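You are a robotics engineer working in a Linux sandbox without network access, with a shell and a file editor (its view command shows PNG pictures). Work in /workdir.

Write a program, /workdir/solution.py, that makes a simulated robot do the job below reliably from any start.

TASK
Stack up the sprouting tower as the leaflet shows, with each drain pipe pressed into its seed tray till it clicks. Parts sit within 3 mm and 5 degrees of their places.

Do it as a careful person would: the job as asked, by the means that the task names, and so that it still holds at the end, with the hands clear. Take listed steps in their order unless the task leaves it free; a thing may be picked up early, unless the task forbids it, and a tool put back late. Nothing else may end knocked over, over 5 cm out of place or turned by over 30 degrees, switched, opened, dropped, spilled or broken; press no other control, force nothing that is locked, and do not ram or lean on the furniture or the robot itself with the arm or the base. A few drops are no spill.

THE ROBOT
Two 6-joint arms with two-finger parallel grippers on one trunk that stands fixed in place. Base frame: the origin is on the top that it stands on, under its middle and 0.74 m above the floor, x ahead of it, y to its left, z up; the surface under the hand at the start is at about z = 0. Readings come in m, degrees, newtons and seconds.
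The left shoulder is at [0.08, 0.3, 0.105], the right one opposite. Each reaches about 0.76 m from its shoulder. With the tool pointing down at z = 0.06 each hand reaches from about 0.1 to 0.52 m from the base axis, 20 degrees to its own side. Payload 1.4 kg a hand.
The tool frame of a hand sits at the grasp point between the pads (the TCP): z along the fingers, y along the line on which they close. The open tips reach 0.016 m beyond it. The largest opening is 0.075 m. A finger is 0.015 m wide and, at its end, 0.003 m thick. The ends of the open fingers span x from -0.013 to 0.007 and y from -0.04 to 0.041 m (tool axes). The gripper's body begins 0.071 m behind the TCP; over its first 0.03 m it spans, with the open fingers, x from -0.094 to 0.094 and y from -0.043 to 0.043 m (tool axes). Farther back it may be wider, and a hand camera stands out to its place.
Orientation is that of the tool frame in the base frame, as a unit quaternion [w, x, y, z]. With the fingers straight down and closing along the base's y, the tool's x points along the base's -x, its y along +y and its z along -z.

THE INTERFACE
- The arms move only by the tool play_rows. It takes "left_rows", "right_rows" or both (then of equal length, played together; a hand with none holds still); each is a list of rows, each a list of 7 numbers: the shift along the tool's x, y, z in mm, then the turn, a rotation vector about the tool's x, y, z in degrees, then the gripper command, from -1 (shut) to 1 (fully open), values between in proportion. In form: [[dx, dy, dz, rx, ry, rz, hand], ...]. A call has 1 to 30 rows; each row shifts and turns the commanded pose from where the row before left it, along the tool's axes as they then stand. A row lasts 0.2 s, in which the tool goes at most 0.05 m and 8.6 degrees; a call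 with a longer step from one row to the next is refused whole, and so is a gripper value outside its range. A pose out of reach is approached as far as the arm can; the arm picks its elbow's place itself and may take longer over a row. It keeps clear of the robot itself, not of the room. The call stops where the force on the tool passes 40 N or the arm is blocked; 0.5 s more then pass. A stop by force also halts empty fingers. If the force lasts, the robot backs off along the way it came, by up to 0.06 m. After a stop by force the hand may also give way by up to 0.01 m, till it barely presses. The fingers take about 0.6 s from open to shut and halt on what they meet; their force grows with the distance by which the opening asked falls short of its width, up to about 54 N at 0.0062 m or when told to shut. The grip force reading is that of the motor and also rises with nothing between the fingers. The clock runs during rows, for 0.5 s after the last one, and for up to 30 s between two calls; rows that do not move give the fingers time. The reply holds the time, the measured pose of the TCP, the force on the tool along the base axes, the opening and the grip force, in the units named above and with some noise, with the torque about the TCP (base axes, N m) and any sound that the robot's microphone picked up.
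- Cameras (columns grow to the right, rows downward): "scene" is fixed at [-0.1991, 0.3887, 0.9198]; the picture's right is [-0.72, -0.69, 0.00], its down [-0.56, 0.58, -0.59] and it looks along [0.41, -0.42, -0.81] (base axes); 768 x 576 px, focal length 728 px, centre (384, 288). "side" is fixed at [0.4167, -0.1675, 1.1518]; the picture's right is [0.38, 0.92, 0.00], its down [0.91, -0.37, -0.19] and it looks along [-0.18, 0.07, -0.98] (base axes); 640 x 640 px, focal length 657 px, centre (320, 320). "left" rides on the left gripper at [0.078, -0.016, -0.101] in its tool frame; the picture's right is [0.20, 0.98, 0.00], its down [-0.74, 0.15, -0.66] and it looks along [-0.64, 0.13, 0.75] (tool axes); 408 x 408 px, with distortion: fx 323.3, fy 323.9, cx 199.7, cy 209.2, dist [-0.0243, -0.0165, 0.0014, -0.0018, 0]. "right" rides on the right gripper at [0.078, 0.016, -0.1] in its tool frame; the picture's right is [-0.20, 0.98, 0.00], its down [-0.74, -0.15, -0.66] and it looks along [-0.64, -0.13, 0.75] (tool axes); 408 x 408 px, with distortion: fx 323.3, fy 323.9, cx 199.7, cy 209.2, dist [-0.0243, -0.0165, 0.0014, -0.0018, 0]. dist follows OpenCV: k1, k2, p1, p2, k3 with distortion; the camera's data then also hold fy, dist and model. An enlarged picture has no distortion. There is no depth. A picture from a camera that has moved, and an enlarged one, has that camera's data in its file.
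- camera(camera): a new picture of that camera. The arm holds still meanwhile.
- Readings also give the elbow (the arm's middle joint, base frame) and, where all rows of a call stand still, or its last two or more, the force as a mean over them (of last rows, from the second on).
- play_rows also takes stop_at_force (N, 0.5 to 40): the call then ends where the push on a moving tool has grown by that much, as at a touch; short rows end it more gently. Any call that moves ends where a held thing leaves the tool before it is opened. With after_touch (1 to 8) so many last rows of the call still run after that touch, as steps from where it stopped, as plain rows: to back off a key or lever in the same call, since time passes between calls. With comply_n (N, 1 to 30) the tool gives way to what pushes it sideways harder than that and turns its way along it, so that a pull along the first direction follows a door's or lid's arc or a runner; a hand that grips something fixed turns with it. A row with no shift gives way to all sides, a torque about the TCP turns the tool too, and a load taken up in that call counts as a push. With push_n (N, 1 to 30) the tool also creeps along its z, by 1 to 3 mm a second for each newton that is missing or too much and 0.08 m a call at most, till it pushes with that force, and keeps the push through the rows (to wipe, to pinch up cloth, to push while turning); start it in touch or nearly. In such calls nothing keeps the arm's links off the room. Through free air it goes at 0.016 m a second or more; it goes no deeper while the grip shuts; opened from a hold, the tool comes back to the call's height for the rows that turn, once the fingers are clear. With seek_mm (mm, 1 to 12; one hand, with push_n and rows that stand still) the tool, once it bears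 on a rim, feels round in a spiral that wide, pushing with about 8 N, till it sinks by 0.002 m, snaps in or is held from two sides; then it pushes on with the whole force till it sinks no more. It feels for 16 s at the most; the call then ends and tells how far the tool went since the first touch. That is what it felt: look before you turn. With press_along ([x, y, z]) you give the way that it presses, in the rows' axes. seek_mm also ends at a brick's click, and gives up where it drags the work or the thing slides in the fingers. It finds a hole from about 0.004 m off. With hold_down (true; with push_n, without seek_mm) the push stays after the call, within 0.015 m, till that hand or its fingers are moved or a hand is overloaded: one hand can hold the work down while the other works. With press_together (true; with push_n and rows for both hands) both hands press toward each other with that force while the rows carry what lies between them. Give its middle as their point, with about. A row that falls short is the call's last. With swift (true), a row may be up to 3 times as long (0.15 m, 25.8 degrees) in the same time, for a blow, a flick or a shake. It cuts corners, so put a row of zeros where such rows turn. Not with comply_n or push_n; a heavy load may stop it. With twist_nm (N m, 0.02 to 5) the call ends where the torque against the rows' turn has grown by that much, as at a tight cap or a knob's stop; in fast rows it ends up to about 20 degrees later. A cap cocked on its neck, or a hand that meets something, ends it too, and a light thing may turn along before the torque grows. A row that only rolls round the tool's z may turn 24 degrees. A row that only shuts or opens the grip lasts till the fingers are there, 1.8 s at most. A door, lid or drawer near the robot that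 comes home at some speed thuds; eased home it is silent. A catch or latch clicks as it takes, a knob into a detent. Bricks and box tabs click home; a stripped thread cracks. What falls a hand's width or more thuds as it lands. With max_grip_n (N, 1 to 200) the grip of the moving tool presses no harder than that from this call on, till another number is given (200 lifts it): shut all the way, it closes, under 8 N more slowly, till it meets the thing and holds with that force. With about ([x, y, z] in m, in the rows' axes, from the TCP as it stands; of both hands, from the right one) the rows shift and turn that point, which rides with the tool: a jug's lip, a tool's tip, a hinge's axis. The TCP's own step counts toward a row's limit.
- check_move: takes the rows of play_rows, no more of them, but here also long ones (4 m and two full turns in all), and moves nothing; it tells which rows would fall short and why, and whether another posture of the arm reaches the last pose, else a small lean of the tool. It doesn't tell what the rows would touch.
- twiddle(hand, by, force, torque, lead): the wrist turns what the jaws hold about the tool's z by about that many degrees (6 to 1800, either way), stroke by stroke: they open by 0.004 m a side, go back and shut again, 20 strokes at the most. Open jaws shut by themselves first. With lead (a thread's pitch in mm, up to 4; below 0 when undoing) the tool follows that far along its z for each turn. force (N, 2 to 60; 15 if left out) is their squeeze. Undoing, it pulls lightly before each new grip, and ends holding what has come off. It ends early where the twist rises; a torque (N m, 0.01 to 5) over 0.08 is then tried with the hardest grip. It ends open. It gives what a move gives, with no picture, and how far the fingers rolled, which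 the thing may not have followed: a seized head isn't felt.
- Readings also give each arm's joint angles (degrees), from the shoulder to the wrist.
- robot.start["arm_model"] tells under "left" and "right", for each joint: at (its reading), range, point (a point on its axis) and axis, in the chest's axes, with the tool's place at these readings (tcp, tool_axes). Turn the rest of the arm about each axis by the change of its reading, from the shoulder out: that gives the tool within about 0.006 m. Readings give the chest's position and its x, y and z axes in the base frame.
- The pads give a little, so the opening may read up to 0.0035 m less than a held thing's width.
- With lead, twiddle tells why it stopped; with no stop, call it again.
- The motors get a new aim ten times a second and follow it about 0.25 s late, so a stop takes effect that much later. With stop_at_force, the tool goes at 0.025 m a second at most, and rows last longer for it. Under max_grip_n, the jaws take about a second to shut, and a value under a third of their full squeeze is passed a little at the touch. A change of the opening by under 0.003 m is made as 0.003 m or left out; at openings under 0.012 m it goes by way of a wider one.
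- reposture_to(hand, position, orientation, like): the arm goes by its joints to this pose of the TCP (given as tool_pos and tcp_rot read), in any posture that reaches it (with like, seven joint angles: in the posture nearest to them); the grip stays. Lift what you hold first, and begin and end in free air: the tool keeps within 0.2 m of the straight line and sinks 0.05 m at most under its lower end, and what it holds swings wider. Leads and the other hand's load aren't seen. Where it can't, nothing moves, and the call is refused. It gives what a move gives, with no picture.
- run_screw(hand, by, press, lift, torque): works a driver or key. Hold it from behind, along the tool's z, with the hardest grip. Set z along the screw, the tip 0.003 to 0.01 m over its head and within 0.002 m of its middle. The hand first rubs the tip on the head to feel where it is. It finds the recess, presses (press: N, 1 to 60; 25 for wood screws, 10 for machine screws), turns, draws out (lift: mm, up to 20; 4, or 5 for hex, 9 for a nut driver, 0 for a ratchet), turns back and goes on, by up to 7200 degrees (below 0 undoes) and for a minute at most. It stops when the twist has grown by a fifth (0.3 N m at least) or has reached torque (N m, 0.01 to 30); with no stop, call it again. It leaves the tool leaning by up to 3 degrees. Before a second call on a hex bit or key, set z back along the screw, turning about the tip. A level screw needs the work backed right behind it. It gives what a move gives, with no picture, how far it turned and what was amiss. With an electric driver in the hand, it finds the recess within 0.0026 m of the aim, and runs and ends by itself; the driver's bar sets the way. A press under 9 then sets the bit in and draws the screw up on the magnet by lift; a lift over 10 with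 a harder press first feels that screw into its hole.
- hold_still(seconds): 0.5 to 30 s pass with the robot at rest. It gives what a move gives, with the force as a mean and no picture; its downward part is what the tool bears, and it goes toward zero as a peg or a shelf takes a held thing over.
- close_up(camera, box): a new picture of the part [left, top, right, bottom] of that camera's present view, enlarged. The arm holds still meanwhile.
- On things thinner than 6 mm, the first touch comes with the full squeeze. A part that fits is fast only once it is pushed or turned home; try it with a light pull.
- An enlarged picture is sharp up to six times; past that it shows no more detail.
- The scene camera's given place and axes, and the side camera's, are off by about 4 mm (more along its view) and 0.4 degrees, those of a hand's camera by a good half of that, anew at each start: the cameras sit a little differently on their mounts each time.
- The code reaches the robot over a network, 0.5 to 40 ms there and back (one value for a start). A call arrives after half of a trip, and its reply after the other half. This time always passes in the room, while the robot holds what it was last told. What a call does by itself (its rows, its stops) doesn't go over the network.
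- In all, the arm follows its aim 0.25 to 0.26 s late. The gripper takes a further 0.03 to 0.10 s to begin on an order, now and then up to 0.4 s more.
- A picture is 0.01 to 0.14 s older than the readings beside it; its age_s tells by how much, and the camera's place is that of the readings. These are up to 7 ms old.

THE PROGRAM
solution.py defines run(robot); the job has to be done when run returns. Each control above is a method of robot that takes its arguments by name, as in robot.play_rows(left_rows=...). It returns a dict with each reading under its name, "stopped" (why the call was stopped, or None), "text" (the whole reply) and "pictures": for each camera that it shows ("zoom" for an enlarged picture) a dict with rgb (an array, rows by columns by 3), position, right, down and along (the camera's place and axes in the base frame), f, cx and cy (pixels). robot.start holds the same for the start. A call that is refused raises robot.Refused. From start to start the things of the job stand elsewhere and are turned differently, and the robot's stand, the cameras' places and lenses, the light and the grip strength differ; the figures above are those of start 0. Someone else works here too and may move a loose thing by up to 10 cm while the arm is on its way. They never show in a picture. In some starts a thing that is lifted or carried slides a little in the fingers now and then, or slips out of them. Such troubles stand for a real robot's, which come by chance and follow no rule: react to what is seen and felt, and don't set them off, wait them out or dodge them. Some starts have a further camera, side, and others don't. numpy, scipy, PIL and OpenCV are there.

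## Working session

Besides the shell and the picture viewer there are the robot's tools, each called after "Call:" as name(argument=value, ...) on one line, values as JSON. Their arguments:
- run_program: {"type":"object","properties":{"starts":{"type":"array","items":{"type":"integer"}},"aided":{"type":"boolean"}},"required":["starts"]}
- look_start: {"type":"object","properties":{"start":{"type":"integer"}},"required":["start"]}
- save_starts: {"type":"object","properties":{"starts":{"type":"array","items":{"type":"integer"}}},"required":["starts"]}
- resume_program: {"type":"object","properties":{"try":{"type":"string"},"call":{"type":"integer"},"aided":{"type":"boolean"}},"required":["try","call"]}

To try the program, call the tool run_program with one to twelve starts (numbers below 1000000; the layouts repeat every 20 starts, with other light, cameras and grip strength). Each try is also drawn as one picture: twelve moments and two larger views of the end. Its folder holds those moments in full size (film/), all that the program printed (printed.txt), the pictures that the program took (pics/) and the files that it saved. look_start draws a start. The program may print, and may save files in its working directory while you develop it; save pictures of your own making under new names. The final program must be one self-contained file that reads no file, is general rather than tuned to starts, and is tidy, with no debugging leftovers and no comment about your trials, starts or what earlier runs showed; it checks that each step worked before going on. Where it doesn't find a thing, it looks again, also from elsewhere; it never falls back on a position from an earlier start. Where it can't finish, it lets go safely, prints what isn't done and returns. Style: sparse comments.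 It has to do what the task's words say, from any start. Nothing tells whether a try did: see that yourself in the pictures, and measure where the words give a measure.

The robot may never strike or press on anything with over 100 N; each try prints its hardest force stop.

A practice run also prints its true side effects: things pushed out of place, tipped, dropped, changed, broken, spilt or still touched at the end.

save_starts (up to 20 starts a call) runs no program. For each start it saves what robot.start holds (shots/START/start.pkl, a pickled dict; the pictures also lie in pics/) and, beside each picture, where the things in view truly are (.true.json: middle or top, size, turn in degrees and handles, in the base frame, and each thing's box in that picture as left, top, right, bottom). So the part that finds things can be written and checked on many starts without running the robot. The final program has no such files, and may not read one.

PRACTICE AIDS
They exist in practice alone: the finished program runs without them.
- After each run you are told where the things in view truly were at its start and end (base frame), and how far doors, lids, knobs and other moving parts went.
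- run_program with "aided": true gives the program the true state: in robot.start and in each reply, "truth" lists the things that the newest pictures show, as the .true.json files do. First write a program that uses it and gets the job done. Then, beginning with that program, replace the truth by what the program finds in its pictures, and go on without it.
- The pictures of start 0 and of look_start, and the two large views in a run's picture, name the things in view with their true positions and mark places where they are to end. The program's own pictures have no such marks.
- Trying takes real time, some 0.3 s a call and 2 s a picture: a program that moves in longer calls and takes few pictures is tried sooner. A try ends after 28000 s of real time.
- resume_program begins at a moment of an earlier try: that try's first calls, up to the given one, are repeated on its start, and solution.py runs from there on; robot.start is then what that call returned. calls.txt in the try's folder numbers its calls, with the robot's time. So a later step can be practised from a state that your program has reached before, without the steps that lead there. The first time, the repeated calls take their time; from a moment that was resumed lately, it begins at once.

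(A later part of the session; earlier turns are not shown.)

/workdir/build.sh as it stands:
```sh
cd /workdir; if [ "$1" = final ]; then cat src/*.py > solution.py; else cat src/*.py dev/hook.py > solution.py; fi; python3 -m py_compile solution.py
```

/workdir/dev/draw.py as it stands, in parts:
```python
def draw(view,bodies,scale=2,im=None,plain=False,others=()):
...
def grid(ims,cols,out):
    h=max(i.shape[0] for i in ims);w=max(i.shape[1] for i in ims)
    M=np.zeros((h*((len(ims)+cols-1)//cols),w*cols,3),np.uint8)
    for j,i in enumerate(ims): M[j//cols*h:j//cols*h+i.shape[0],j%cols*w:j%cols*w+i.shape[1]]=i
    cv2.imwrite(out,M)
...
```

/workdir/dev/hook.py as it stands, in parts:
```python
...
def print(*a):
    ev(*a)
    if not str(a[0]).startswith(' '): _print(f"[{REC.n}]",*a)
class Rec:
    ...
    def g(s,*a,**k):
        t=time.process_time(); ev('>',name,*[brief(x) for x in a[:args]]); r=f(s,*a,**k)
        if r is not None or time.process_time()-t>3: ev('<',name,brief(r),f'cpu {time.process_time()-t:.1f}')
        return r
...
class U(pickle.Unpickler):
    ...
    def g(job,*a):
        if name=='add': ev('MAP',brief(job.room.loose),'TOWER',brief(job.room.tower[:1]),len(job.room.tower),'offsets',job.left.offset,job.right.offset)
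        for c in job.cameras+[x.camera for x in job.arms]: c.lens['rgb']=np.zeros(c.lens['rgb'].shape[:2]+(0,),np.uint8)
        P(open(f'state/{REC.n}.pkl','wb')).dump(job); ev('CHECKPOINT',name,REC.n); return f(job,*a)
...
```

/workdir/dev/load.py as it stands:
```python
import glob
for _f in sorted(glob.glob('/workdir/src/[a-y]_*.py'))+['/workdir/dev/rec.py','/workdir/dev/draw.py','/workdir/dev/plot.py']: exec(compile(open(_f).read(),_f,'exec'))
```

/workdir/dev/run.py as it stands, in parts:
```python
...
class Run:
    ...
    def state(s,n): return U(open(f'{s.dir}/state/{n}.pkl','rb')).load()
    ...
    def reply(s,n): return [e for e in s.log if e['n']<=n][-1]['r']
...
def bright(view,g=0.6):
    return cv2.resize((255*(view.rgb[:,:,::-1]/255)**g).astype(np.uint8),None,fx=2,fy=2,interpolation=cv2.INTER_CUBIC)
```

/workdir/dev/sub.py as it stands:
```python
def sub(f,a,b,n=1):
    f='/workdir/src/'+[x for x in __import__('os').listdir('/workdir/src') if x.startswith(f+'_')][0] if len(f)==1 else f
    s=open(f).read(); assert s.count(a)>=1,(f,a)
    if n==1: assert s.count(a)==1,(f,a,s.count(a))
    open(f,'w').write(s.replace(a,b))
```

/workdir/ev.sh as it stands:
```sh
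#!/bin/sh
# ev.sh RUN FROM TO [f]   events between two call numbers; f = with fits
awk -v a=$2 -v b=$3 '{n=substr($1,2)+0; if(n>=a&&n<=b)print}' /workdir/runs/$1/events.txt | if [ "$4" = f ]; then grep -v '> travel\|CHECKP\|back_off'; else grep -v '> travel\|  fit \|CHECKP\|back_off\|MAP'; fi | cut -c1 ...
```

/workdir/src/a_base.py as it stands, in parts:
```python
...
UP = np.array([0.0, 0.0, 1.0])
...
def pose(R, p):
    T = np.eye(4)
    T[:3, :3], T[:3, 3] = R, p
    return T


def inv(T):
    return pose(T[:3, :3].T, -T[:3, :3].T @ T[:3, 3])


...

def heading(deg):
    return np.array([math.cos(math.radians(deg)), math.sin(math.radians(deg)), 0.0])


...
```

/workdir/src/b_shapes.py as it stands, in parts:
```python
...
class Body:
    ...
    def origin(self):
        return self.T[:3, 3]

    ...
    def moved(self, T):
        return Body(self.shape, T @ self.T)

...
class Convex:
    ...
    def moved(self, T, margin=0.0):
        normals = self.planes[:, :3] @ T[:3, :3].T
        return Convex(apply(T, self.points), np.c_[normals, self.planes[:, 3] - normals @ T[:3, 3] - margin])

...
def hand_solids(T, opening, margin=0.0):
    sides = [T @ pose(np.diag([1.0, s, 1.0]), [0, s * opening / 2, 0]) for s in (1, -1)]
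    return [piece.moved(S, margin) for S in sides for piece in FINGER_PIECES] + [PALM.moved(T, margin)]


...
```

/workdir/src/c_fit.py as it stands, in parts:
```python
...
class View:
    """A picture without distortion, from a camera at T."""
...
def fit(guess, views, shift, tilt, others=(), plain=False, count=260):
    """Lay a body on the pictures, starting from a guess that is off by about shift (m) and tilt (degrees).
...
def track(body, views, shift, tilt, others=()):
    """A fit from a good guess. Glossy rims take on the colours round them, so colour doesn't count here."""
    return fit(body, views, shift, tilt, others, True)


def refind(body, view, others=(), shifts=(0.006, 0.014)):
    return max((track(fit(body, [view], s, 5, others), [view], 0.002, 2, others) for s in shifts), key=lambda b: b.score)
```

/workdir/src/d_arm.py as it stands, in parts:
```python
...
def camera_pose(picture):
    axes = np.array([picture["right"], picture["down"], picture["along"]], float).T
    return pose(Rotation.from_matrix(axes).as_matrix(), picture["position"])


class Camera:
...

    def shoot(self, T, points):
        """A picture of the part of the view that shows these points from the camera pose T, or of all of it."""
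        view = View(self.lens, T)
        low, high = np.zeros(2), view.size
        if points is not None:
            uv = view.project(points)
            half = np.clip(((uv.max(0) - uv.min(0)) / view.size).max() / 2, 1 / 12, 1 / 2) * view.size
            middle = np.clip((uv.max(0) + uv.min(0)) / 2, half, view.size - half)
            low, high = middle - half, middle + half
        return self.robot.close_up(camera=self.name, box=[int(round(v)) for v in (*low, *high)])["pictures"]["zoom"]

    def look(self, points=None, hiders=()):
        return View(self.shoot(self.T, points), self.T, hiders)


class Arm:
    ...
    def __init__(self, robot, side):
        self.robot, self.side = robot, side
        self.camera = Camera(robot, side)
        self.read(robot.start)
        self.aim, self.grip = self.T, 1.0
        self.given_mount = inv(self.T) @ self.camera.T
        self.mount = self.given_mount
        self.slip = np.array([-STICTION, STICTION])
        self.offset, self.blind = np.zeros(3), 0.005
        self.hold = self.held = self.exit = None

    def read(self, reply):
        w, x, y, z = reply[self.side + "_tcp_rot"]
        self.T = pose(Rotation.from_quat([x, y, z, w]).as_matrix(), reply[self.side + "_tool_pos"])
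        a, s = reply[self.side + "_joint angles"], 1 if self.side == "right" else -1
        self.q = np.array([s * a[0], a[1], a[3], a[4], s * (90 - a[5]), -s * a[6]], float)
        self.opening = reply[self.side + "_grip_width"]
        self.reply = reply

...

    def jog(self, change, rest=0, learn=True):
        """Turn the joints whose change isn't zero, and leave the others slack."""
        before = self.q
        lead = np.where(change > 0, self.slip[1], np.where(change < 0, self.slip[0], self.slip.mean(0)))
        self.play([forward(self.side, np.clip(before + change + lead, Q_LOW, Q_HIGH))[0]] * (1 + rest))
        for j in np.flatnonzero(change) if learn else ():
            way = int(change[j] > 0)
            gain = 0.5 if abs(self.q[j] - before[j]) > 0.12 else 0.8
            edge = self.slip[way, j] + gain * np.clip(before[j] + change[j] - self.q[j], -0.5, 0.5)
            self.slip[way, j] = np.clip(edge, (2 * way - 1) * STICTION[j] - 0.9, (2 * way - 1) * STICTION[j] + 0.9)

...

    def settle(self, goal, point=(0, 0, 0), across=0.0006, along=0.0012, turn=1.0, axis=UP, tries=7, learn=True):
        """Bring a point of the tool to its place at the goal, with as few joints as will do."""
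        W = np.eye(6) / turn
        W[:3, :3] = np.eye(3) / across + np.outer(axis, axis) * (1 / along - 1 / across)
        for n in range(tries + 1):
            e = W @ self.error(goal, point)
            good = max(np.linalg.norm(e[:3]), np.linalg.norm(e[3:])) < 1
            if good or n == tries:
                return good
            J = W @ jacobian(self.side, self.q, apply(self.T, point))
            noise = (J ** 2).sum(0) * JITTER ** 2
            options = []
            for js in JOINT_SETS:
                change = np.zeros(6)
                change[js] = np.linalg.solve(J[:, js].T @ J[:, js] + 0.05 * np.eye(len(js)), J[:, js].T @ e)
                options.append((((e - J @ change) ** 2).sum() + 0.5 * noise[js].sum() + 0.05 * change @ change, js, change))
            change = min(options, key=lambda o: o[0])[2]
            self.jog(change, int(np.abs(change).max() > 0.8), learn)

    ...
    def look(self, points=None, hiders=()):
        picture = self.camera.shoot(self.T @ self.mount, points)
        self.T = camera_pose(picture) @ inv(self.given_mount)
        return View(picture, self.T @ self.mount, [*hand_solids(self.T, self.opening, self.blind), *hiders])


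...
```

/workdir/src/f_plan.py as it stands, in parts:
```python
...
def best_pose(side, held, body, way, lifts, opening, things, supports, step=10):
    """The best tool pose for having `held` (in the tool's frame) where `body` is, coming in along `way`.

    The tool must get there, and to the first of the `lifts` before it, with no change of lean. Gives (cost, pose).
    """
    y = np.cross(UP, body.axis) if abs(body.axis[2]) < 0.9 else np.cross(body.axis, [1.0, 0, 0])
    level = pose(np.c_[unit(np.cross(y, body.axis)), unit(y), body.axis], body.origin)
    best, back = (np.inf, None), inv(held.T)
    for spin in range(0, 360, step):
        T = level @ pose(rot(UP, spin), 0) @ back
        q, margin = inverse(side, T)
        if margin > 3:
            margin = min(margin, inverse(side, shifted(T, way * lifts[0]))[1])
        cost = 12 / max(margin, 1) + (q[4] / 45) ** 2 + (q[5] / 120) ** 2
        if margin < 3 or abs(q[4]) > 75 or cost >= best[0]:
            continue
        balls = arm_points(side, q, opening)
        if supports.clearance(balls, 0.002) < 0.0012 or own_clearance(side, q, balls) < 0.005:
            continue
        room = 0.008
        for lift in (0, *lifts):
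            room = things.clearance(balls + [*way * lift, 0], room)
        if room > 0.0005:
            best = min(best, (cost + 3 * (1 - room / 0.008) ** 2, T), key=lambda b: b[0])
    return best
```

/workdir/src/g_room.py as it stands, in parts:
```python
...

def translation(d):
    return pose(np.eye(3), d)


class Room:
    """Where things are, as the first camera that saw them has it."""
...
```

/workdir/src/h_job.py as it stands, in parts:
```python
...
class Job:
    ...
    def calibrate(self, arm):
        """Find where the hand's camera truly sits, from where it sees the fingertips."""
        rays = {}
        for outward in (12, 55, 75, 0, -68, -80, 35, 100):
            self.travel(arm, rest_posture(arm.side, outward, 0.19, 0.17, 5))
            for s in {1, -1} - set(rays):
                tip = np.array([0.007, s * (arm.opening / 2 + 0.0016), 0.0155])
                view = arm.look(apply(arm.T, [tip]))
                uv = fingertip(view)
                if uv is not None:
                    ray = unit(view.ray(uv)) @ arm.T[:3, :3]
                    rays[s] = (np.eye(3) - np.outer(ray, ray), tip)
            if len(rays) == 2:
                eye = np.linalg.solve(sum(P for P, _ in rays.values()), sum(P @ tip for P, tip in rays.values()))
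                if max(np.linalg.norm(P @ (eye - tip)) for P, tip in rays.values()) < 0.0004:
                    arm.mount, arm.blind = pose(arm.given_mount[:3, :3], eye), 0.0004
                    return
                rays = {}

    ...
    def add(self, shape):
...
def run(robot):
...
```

```bash
cd /workdir && ./ev.sh 010_start26 205 275 | grep -v '> survey\|> choose'; ./ev.sh 010_start26 222 231 f | cut -c1-100;  ./ev.sh 010_start27 100 400 | grep -v '> survey\|> choose\|  press'
```

```text
[216 206s] > place right
[222 211s]    align 2.6 5.3 0.8
[227 214s]    align 0.8 2.7 0.8
[230 216s]    seated 2.9 15.5 0.1
[230 216s] the bell did not go down to its seat; trying again
[233 219s] > place right
[239 222s]    align 3.2 5.5 0.8
[247 227s]    align 0.7 3.3 0.9
[250 230s]    seated 2.8 15.3 0.7
[250 230s] the bell did not go down to its seat; trying again
[253 233s] > place right
[259 236s]    align 3.2 10.3 0.5
[267 241s]    align 1.3 3.7 1.3
[274 245s]    align 1.8 3.7 1.3
[222 211s]      fit check_load bell 0.66 n134 d0.34 moved [-0.2 -0.1  0.2] 0.3
[222 211s]      fit sight_seat tray 0.68 n266 d0.23 moved [-0.8  1.3 -0.3] 0.4
[222 211s]      fit sight_seat tray 0.65 n337 d0.22 moved [-0.1 -0.1 -0.1] 0.2
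[222 211s]      fit sight_seat mesh 0.66 n197 d0.47 moved [ 1.  -0.8 -0.2] 0.2
[222 211s]    align 2.6 5.3 0.8
[227 214s]      fit check_load bell 0.64 n134 d0.33 moved [-0.3 -0.3  0.3] 0.4
[227 214s]      fit sight_seat tray 0.66 n273 d0.21 moved [ 0.  -0.1  0.3] 0.2
[227 214s]      fit sight_seat tray 0.67 n343 d0.21 moved [-0.  -0.  -0.1] 0.1
[227 214s]      fit sight_seat mesh 0.65 n198 d0.47 moved [ 1.  -0.9 -0.2] 0.2
[227 214s]    align 0.8 2.7 0.8
[230 216s]      fit check_load bell 0.68 n95 d0.49 moved [-0.4 -0.2  0.3] 0.2
[230 216s]      fit sight_seat tray 0.68 n237 d0.24 moved [ 0.2 -0.  -1. ] 0.1
[230 216s]      fit sight_seat tray 0.66 n295 d0.18 moved [-0. -0. -0.] 0.1
[230 216s]      fit sight_seat mesh 0.66 n160 d0.49 moved [ 0.4 -1.8  0. ] 0.3
[230 216s]    seated 2.9 15.5 0.1
[230 216s] the bell did not go down to its seat; trying again
[231 219s] > survey (basin) <function Job.add.<l
[100 119s]    align 0.7 2.2 0.5
[103 120s]    seated 1.1 0.5 0.2
[106 124s]    inspect tray 0.66 1.2 -0.0 0.6
[110 124s] < choose (pipe@[0.325 0.004 0.019]/1,-59 right hold3) cpu 0.5
[115 139s] > sight right pipe@[ 0.323 -0.002  0.019]/1,-59
[116 139s] the pipe has gone from its place; trying again
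[123 139s] < survey None cpu 3.4
[123 139s] < choose (pipe@[0.325 0.093 0.019]/0,-59 right hold3) cpu 0.5
[126 147s] > sight right pipe@[0.322 0.081 0.019]/0,-59
[127 147s] the pipe has gone from its place; trying again
[136 147s] < survey None cpu 4.3
[136 147s] < choose (pipe@[0.325 0.005 0.019]/1,-55 right hold4) cpu 0.5
[139 155s] > sight right pipe@[ 0.323 -0.008  0.019]/1,-55
[141 155s] < sight pipe@[ 0.321 -0.008  0.023]/2,53 cpu 0.5
[142 157s] > close_in right pipe@[ 0.321 -0.008  0.023]/2,53
[160 172s] > place right
[166 177s]    align 1.5 10.8 0.0
[169 178s]    align 0.5 3.8 0.1
[172 180s]    before press [0.2 1.  0.2]
[177 186s] SOUND heard: snap
[180 187s]    seated 0.4 -0.1 0.3
[184 191s]    inspect pipe 0.74 0.2 0.3 0.1
[188 191s] < choose (mesh@[ 0.244 -0.484  0.017]/0,-89 right hold2) cpu 0.1
[191 200s] > sight right mesh@[ 0.236 -0.486  0.017]/0,-89
[192 200s] < sight mesh@[ 0.236 -0.486  0.017]/2,-24 cpu 0.2
[193 201s] > close_in right mesh@[ 0.236 -0.486  0.017]/2,-24
[203 210s] > place right
[207 218s]    align 3.6 11.2 0.3
[210 220s]    align 0.8 5.3 0.2
[212 224s]    seated 1.4 0.0 0.5
[215 228s]    inspect mesh 0.76 1.3 -0.6 0.1
[219 228s] < choose (bell@[0.263 0.05  0.022]/1,138 right hold2) cpu 0.1
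[222 233s] > sight right bell@[0.262 0.041 0.022]/1,138
[224 233s] < sight bell@[0.261 0.039 0.018]/1,55 cpu 0.4
[225 235s] > close_in right bell@[0.261 0.039 0.018]/1,55
[234 243s] > place right
[240 248s]    align 0.9 11.5 0.2
[246 251s]    align 1.4 3.2 0.3
[252 254s]    align 0.9 3.9 0.9
[255 257s]    seated 1.5 7.0 0.4
[259 261s]    inspect bell 0.71 0.5 -2.2 0.7
[263 261s] < choose (tray@[0.273 0.192 0.032]/0,124 right hold9) cpu 0.2
[266 267s] > sight right tray@[0.273 0.184 0.032]/0,124
[267 267s] < sight tray@[0.271 0.182 0.032]/1,17 cpu 0.2
[268 269s] > close_in right tray@[0.271 0.182 0.032]/1,17
[283 281s] > place right
[284 285s] > post left right
[293 297s]    align 0.4 8.4 0.6
[299 300s]    align 1.5 2.6 0.5
[303 302s]    align 0.4 4.1 0.1
[306 304s]    seated 0.9 10.7 1.3
[306 304s] the tray did not go down to its seat; trying again
[309 306s] > place right
[312 318s] > post left right
[321 330s]    align 0.8 8.1 0.0
[329 334s]    align 2.1 4.4 0.6
[336 338s]    align 1.1 4.4 0.3
[339 340s]    seated 1.4 0.6 0.2
[342 344s]    inspect tray 0.60 0.6 -0.1 0.3
[346 344s] < choose (pipe@[0.325 0.093 0.019]/0,-55 right hold3) cpu 0.4
[351 361s] > sight right pipe@[0.32  0.085 0.019]/0,-55
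[352 361s] the pipe has gone from its place; trying again
[366 361s] < survey None cpu 5.1
[366 361s] no way to get at a pipe; trying again
[381 361s] < survey None cpu 5.6
[381 361s] no way to get at a pipe; trying again
[388 361s] < survey None cpu 3.1
[388 361s] < choose (pipe@[0.324 0.093 0.02 ]/0,-60 right hold4) cpu 0.3
[391 379s] > sight right pipe@[0.32  0.085 0.02 ]/0,-60
[392 379s] the pipe has gone from its place; trying again
[392 379s] Not done: the pipe
```

```bash
cd /workdir && cat > /tmp/t.py <<'EOF'
exec(open('/workdir/dev/run.py').read())
A,B=Run('010_start26'),Run('010_start27')
ims=[cv2.imread(A.dir+'/fit/0230_bell.jpg'),cv2.imread(A.dir+'/fit/0230_mesh.jpg'),cv2.imread(A.dir+'/fit/0227_mesh.jpg'),cv2.imread(B.file[116]),cv2.imread(B.file[352]),cv2.imread(B.file[140])]
ims+=[cv2.imread(B.dir+'/fit/0306_tray.jpg'),cv2.imread(B.dir+'/fit/0303_tray.jpg'),cv2.imread(B.dir+'/fit/0305_tray.jpg')]
grid([cv2.resize(i,(440,440)) for i in ims],3,'/tmp/m.png')
EOF
python3 /tmp/t.py
```

```text
(no output)
```

View /tmp/m.png

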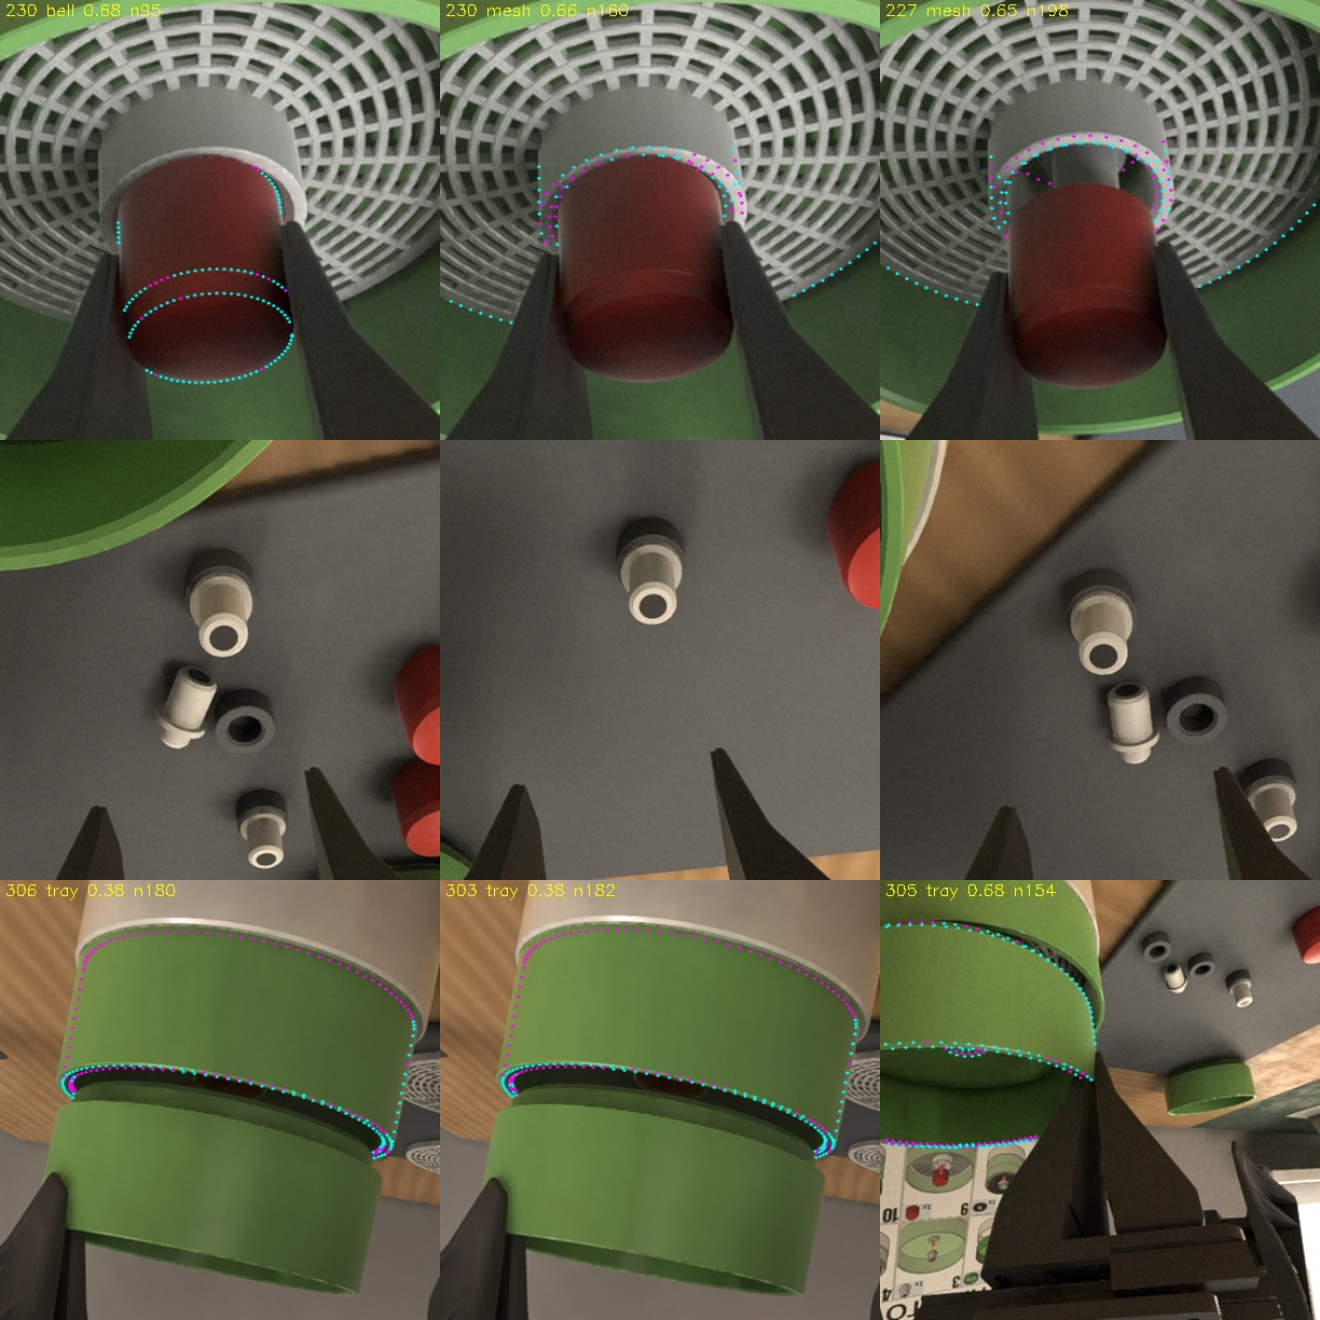

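```bash
cd /workdir && cat >> dev/run.py <<'EOF'
def joints(R,side,a,b):
    for e in R.log:
        if a<=e['n']<=b and (side+'_rows' in e['args'] or e['args'].get('hand')==side):
            r=e['r']; rows=np.array(e['args'].get(side+'_rows',[[0]*7]))
            print(e['n'],len(rows),np.round(rows[:,:6].sum(0),1),np.round(np.array(r[side+'_tool_pos'])*1e3,1),np.round(np.array(r[side+'_joint angles'])[[0,1,3,4,5,6]],1),r[side+'_ft_force'],r[side+'_grip_width'])
EOF
cat > /tmp/t.py <<'EOF'
exec(open('/workdir/dev/run.py').read())
R=Run('010_start27')
joints(R,'right',294,308); joints(R,'right',330,340)
for f in R.fits:
    if 286<=f['n'][0]<=306 and f['caller'] in('watch','inspect') and f['plain']: print(f['n'],round(f['out'].score,2),np.round(f['out'].origin*1e3,1),np.round(f['out'].axis,3),np.round(R.views[f['n'][0]][0][:3,3],3))
print(R.state(283).right.slip)
ims=[cv2.imread(f) for f in sorted(glob.glob(R.dir+'/fit/02[89]*tray.jpg'))[-8:]]
grid([cv2.resize(i,(400,400)) for i in ims],4,'/tmp/m.png')
EOF
python3 /tmp/t.py
```

```text
294 2 [-0.   1.7 -4.   0.8 -2.   1.3] [299.  -83.6 132.5] [ 42.2  -4.9 109.2  48.   90.7   2.1] [4.7, 3.2, 2.2] 0.0026
295 1 [-3.9 -0.4  3.2 -0.4  0.3 -0.7] [300.  -83.9 132. ] [ 42.   -4.8 109.2  47.9  90.5   2.1] [-1.5, -0.9, -1.4] 0.0026
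296 1 [ 1.9  1.2 -7.6 -1.1 -0.2 -1.1] [299.  -83.4 132.3] [ 42.1  -4.9 109.3  47.9  90.3   1.8] [2.1, 2.1, -0.9] 0.0026
297 1 [-5.3 -2.6  0.5  1.6 -1.4  2. ] [299.6 -83.7 132.6] [ 42.   -4.9 109.2  47.9  90.5   2. ] [1.4, 1.0, -2.0] 0.0026
300 1 [-1.9  0.8 -0.7 -0.7 -0.4 -0.8] [300.5 -83.5 134. ] [ 42.   -5.1 109.2  47.6  90.5   2.2] [2.0, 1.8, -1.0] 0.0026
301 1 [ 7.9  2.   5.1 -1.   2.5 -1. ] [299.7 -82.5 133.6] [ 42.1  -5.1 109.2  47.7  90.2   2. ] [-0.2, -0.4, -1.7] 0.0026
304 7 [ 6.1  0.2  8.7  1.3 -1.4  1.5] [298.7 -82.8 131.4] [ 42.3  -6.5 111.4  45.6  90.7   2.5] [2.3, 1.9, 7.3] 0.0026
307 9 [-32.3  -1.4 -55.2  -0.7   1.7  -0.9] [301.8 -83.3 185.7] [41.9 -4.  96.5 59.1 90.6  2.2] [-4.8, -2.7, -5.7] 0.0026
330 1 [10.4 -6.  -2.2  1.8  2.5 -0.2] [303.5 -72.2 136.2] [ 43.4  -3.3 107.1  47.6  91.5   3.5] [-1.2, 0.0, -1.6] 0.0026
331 1 [-4.3  5.4  0.6 -1.7 -1.   0.6] [302.7 -72.2 136.2] [ 43.4  -3.3 107.1  47.8  91.3   3.5] [0.1, 0.1, -0.4] 0.0026
332 1 [-5.1 -1.   0.9  0.7 -1.2  1.1] [302.9 -72.1 136.3] [ 43.4  -3.3 107.1  47.7  91.3   3.7] [-1.2, -1.3, -3.0] 0.0026
333 1 [-0.7  0.3  0.1 -0.  -0.2  0.3] [303.1 -72.1 136.3] [ 43.3  -3.3 107.1  47.7  91.3   3.8] [-1.4, -1.1, -2.5] 0.0026
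334 1 [ 0.5  1.  -0.1 -0.8  0.1 -0.9] [303.3 -71.3 136.5] [ 43.3  -3.3 107.1  47.5  91.1   3.8] [-0.8, -0.6, -0.1] 0.0026
337 7 [11.  -2.5  7.5  1.4 -0.4 -1.4] [303.5 -71.5 124.3] [ 43.6  -3.5 110.2  44.3  91.9   3.9] [3.9, 2.9, 2.7] 0.0026
340 1 [0. 0. 0. 0. 0. 0.] [303.6 -71.8 124. ] [ 43.5  -3.4 110.1  44.4  91.9   4. ] [0.7, -0.2, -0.4] 0.0214
[289] 0.55 [ 343.  -132.5   50.3] [-0.024  0.057  0.998] [0.419 0.189 0.152]
[289] 0.55 [ 343.  -132.4   50.3] [-0.024  0.057  0.998] [0.419 0.189 0.152]
[289] 0.81 [ 338.9 -120.5  126.2] [-0.049  0.047  0.998] [0.419 0.189 0.152]
[289] 0.81 [ 338.9 -120.4  126.2] [-0.049  0.047  0.998] [0.419 0.189 0.152]
[290] 0.81 [ 339.  -120.2  126.2] [-0.049  0.047  0.998] [0.419 0.189 0.152]
[290] 0.47 [ 343.  -132.4   50.3] [-0.023  0.057  0.998] [0.419 0.189 0.152]
[293] 0.73 [ 341.5 -129.   106.6] [-0.015  0.063  0.998] [0.419 0.189 0.152]
[293] 0.37 [ 343.  -131.9   50.3] [-0.022  0.055  0.998] [0.419 0.189 0.152]
[299] 0.72 [ 340.7 -129.8  100.6] [-0.015  0.061  0.998] [0.419 0.188 0.152]
[299] 0.45 [ 342.8 -131.5   50.1] [-0.021  0.054  0.998] [0.419 0.188 0.152]
[303] 0.72 [ 341.3 -128.6  102.2] [-0.02   0.054  0.998] [0.419 0.188 0.152]
[303] 0.38 [ 342.8 -131.3   50.2] [-0.021  0.053  0.998] [0.419 0.188 0.152]
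[306] 0.7 [ 341.3 -129.3  100.8] [-0.042  0.046  0.998] [0.419 0.188 0.152]
[306] 0.38 [ 342.9 -131.3   50.2] [-0.021  0.053  0.998] [0.419 0.188 0.152]
[[-0.3   -1.285 -1.    -1.326 -0.783 -0.793]
 [ 0.378  0.956  1.073  0.755  0.584  0.978]]
```

View /tmp/m.png

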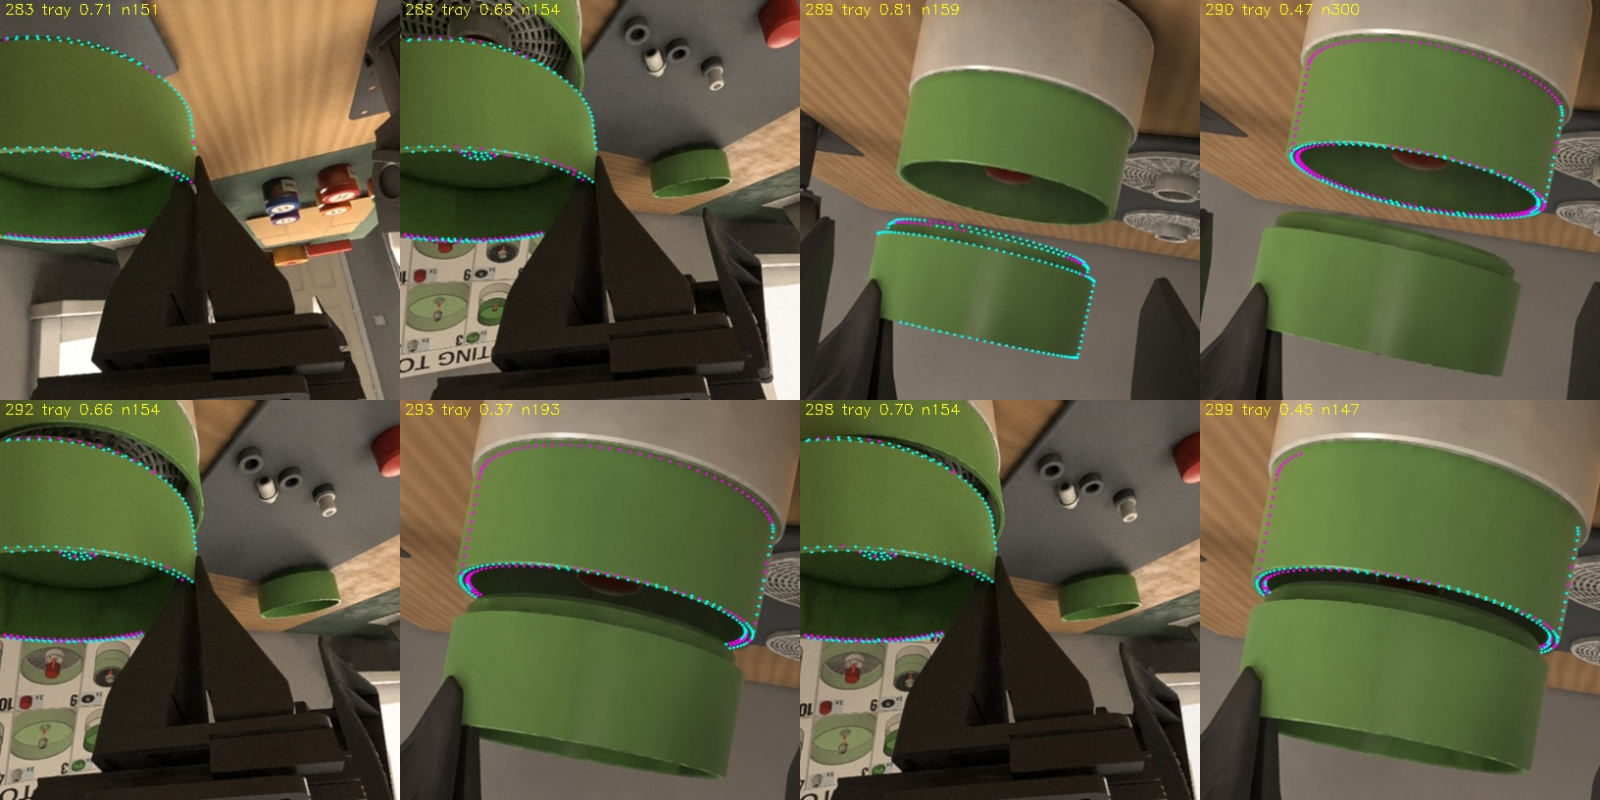

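```bash
cd /workdir && python3 - <<'EOF'
exec(open('dev/sub.py').read())
sub('d','''        picture = self.camera.shoot(self.T @ self.mount, points)
        self.T = camera_pose(picture) @ inv(self.given_mount)
        return View(picture, self.T @ self.mount, [*hand_solids(self.T, self.opening, self.blind), *hiders])''','''        self.camera.T = self.T @ self.mount
        return self.camera.look(points, [*hand_solids(self.T, self.opening, self.blind), *hiders])''')
sub('d','''    def shoot(self, T, points):
        """A picture of the part of the view that shows these points from the camera pose T, or of all of it."""
        view = View(self.lens, T)''','''    def look(self, points=None, hiders=()):
        """A picture of the part of the view that shows these points, or of all of it."""
        view = View(self.lens, self.T)''')
sub('d','''        return self.robot.close_up(camera=self.name, box=[int(round(v)) for v in (*low, *high)])["pictures"]["zoom"]

    def look(self, points=None, hiders=()):
        return View(self.shoot(self.T, points), self.T, hiders)
''','''        reply = self.robot.close_up(camera=self.name, box=[int(round(v)) for v in (*low, *high)])
        return View(reply["pictures"]["zoom"], self.T, hiders)
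''')
sub('d','''        self.given_mount = inv(self.T) @ self.camera.T
        self.mount = self.given_mount
''','''        self.mount = inv(self.T) @ self.camera.T
''')
sub('h','pose(arm.given_mount[:3, :3], eye)','pose(arm.mount[:3, :3], eye)')
sub('d','''    def settle(self, goal, point=(0, 0, 0), across=0.0006, along=0.0012, turn=1.0, axis=UP, tries=7, learn=True):
        """Bring a point of the tool to its place at the goal, with as few joints as will do."""
        W = np.eye(6) / turn
        W[:3, :3] = np.eye(3) / across + np.outer(axis, axis) * (1 / along - 1 / across)
''','''    def settle(self, goal, point, tolerance, turn, tries=5):
        """Bring a point of the tool to its place at the goal, with as few joints as will do."""
        W = np.eye(6) / turn
        W[:3, :3] = gauge(tolerance)
''')
sub('d','self.jog(change, int(np.abs(change).max() > 0.8), learn)','self.jog(change, int(np.abs(change).max() > 0.8))')
sub('d','def jog(self, change, rest=0, learn=True):','def jog(self, change, rest):')
sub('d','np.flatnonzero(change) if learn else ():','np.flatnonzero(change):')
sub('a','''def heading(deg):''','''def leeway(size, *more):
    """Errors to allow for, as columns: `size` every way, and more along the given vectors."""
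    return np.column_stack([size * np.eye(3), *more])


def gauge(errors):
    """The matrix that measures a vector in units of a leeway."""
    return np.linalg.inv(np.linalg.cholesky(errors @ errors.T))


def heading(deg):''')
sub('a','''def inv(T):''','''def translation(d):
    return pose(np.eye(3), d)


def inv(T):''')
sub('g','''def translation(d):
    return pose(np.eye(3), d)


''','')
sub('c','''def refind(body, view, others=(), shifts=(0.006, 0.014)):
    return max((track(fit(body, [view], s, 5, others), [view], 0.002, 2, others) for s in shifts), key=lambda b: b.score)''','''def best(bodies):
    return max(bodies, key=lambda b: b.score)


def refind(body, view, others=(), shifts=(0.006, 0.014)):
    """A fit from a rough guess. An inner rim may pass for the outer one, so other distances are tried too."""
    seen = best(track(fit(body, [view], s, 5, others, plain), [view], 0.002, 2, others) for s in shifts for plain in (False, True))
    shifts = np.outer([0, -0.013, 0.013, -0.026, 0.026, -0.05], seen.middle - view.eye)
    return best(track(seen.moved(translation(d)), [view], 0.0015, 2, others) for d in shifts)''')
sub('f','''    best, back = (np.inf, None), inv(held.T)''','''    cheapest, back = (np.inf, None), inv(held.T)''')
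sub('f','cost >= best[0]','cost >= cheapest[0]')
sub('f','''            best = min(best, (cost + 3 * (1 - room / 0.008) ** 2, T), key=lambda b: b[0])
    return best''','''            cheapest = min(cheapest, (cost + 3 * (1 - room / 0.008) ** 2, T), key=lambda b: b[0])
    return cheapest''')
EOF
grep -n "\bbest\b" src/*.py | grep -v "best(" | cut -c1-150; sh build.sh final
cat > /tmp/t.py <<'EOF'
exec(open('/workdir/dev/run.py').read())
import time
rng=np.random.default_rng(0)
for name in ('009_start20','009_start26','010_start20','010_start26','010_start27'):
    R=Run(name); done=set()
    for f in R.fits:
        if np.ndim(f['shift'])==0 and f['shift']==0.006 and f['tilt']==5 and not f['guess'].shape.small:
            key=(f['n'][0],round(f['guess'].origin[2],3))
            if key in done: continue
            done.add(key); v=R.view(f['n'][0]); g=f['guess'];o=f['others']
            old=best(track(fit(g,[v],s,5,o),[v],0.002,2,o) for s in (0.006,0.014))
            t=time.time(); new=refind(g,v,o); t=time.time()-t
            ref=best([new]+[refind(g.moved(translation(rng.normal(0,0.004,3))),v,o) for _ in range(3)])
            print(name,f['n'],f['caller'],g.shape.name,f'{old.score:.2f} {new.score:.2f} {ref.score:.2f}',np.round(np.linalg.norm(old.middle-ref.middle)*1e3,1),np.round(np.linalg.norm(new.middle-ref.middle)*1e3,1),f'{t:.1f}s')
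EOF
python3 /tmp/t.py | awk '{ if ($(NF-2)>0.6 || $(NF-1)>0.6) print; n++ } END {print n}'
```

```text
src/b_shapes.py:33:        best = np.where(ok, t, np.inf).min(1)
src/b_shapes.py:45:            best = np.minimum(best, np.where(ok, t, np.inf).min(1))
src/b_shapes.py:46:        return best
src/c_fit.py:108:        best = np.argsort(-strength, 1)[:, :min(10, 2 + reach // 3)]
src/c_fit.py:109:        return uv, normal, J, weight, outer, np.take_along_axis(at, best, 1), np.take_along_axis(strength, best, 1)
src/c_fit.py:112:        """The shifts that fit best, by annealed sampling; root is a square root of the prior's covariance."""
src/e_find.py:87:    _, best, _, uv = cv2.minMaxLoc(score)
src/e_find.py:88:    if best > least:
src/e_find.py:98:    """The pose in which a shape that rests near this point fits the picture best."""
src/e_find.py:150:    best = (low + high) / 2
src/e_find.py:152:        x, y = np.meshgrid(*(c + np.arange(-s, s + 1e-6, step) for c, s in zip(best, span)))
src/e_find.py:154:        for yaw in np.add(turns, best[2] if len(best) > 2 else 0):
src/e_find.py:159:        quality, *best = max(options)
src/e_find.py:160:    return pose(rot(UP, best[2]), [best[0], best[1], 0]), quality
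src/f_plan.py:158:    """The best tool pose for having `held` (in the tool's frame) where `body` is, coming in along `way`.
src/g_room.py:103:            best = np.argmax(votes.sum(1) - 20 * np.linalg.norm(offsets - eye.offset, axis=1))
src/g_room.py:104:            eye.offset = np.clip(votes[best] @ offsets / votes[best].sum(), -0.035, 0.035)
009_start26 [66] watch tray 0.63 0.64 0.64 0.5 0.7 0.5s
009_start26 [168] sight_seat tray 0.66 0.67 0.67 0.7 0.4 0.3s
010_start20 [253] sight_seat tray 0.67 0.67 0.95 24.8 25.0 0.3s
010_start20 [291] sight_seat tray 0.63 0.62 0.63 1.8 1.8 0.4s
010_start20 [506] sight_seat tray 0.66 0.65 0.66 14.7 14.8 0.3s
010_start27 [90] watch tray 0.63 0.66 0.66 0.8 0.0 0.4s
010_start27 [267] sight tray 0.68 0.70 0.70 1.7 0.0 0.5s
010_start27 [289] watch tray 0.55 0.59 0.59 13.4 0.0 0.6s
010_start27 [317] watch tray 0.59 0.59 0.59 6.9 0.0 0.6s
50
```

```bash
cd /workdir && cat > /tmp/t.py <<'EOF'
exec(open('/workdir/dev/run.py').read())
rng=np.random.default_rng(0); ims=[]
for name,n in (('010_start27',289),('010_start27',317),('010_start20',253),('010_start20',506)):
    R=Run(name)
    f=[f for f in R.fits if f['n'][0]==n and np.ndim(f['shift'])==0 and f['shift']==0.006][0]
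    v=R.view(n); g=f['guess'];o=f['others']
    C=[refind(g,v,o)]+[refind(g.moved(translation(rng.normal(0,0.004,3))),v,o) for _ in range(8)]
    for c in C: print(n,f'{c.score:.2f} n{c.seen} s{c.support:.0f}',np.round((c.middle-C[0].middle)*1e3,1),end='; ')
    print()
    far=max(C,key=lambda c:np.linalg.norm(c.middle-C[0].middle))
    for c in (C[0],far): ims.append(cv2.resize(draw(v,[c],2,bright(v),True,o),(600,600),interpolation=cv2.INTER_AREA))
grid([ims[i] for i in (0,2,3,4,5,7)],3,'/tmp/m.png')
EOF
python3 /tmp/t.py
```

```text
289 0.59 n349 s65 [0. 0. 0.]; 289 0.59 n349 s65 [0. 0. 0.]; 289 0.59 n349 s65 [0. 0. 0.]; 289 0.59 n349 s65 [0. 0. 0.]; 289 0.59 n349 s65 [0. 0. 0.]; 289 0.59 n349 s65 [-0. -0. -0.]; 289 0.59 n347 s64 [-0.3 -0.5 -0.1]; 289 0.59 n349 s65 [0. 0. 0.]; 289 0.59 n349 s65 [-0. -0. -0.]; 
317 0.59 n301 s58 [0. 0. 0.]; 317 0.59 n301 s58 [0.  0.1 0. ]; 317 0.59 n301 s58 [0.  0.1 0. ]; 317 0.59 n340 s62 [2.  4.1 1.5]; 317 0.59 n301 s58 [0.  0.1 0. ]; 317 0.59 n335 s61 [1.8 3.7 1.4]; 317 0.59 n301 s57 [0.  0.1 0. ]; 317 0.59 n341 s62 [2.  4.1 1.5]; 317 0.59 n301 s57 [0. 0. 0.]; 
253 0.67 n141 s35 [0. 0. 0.]; 253 0.98 n16 s11 [25.1  6.3  4. ]; 253 0.67 n141 s35 [ 0. -0.  0.]; 253 0.67 n141 s36 [-0.  0. -0.]; 253 0.67 n141 s35 [-0.   0.  -0.1]; 253 0.67 n141 s35 [-0. -0.  0.]; 253 0.67 n141 s35 [-0.   0.  -0.2]; 253 0.67 n60 s22 [13.2  3.7 11. ]; 253 0.67 n141 s35 [ 0. -0.  0.]; 
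506 0.65 n136 s32 [0. 0. 0.]; 506 0.71 n51 s21 [ 7.6  3.5 19.2]; 506 0.65 n135 s31 [-0.8  0.  -1.3]; 506 0.66 n136 s32 [0.  0.  0.2]; 506 0.66 n136 s32 [ 0. -0. -0.]; 506 0.66 n136 s32 [ 0. -0. -0.]; 506 0.71 n51 s21 [ 7.6  3.5 19.2]; 506 0.66 n136 s32 [ 0. -0. -0.]; 506 0.66 n136 s32 [-0.  -0.  -0.1]; 
```

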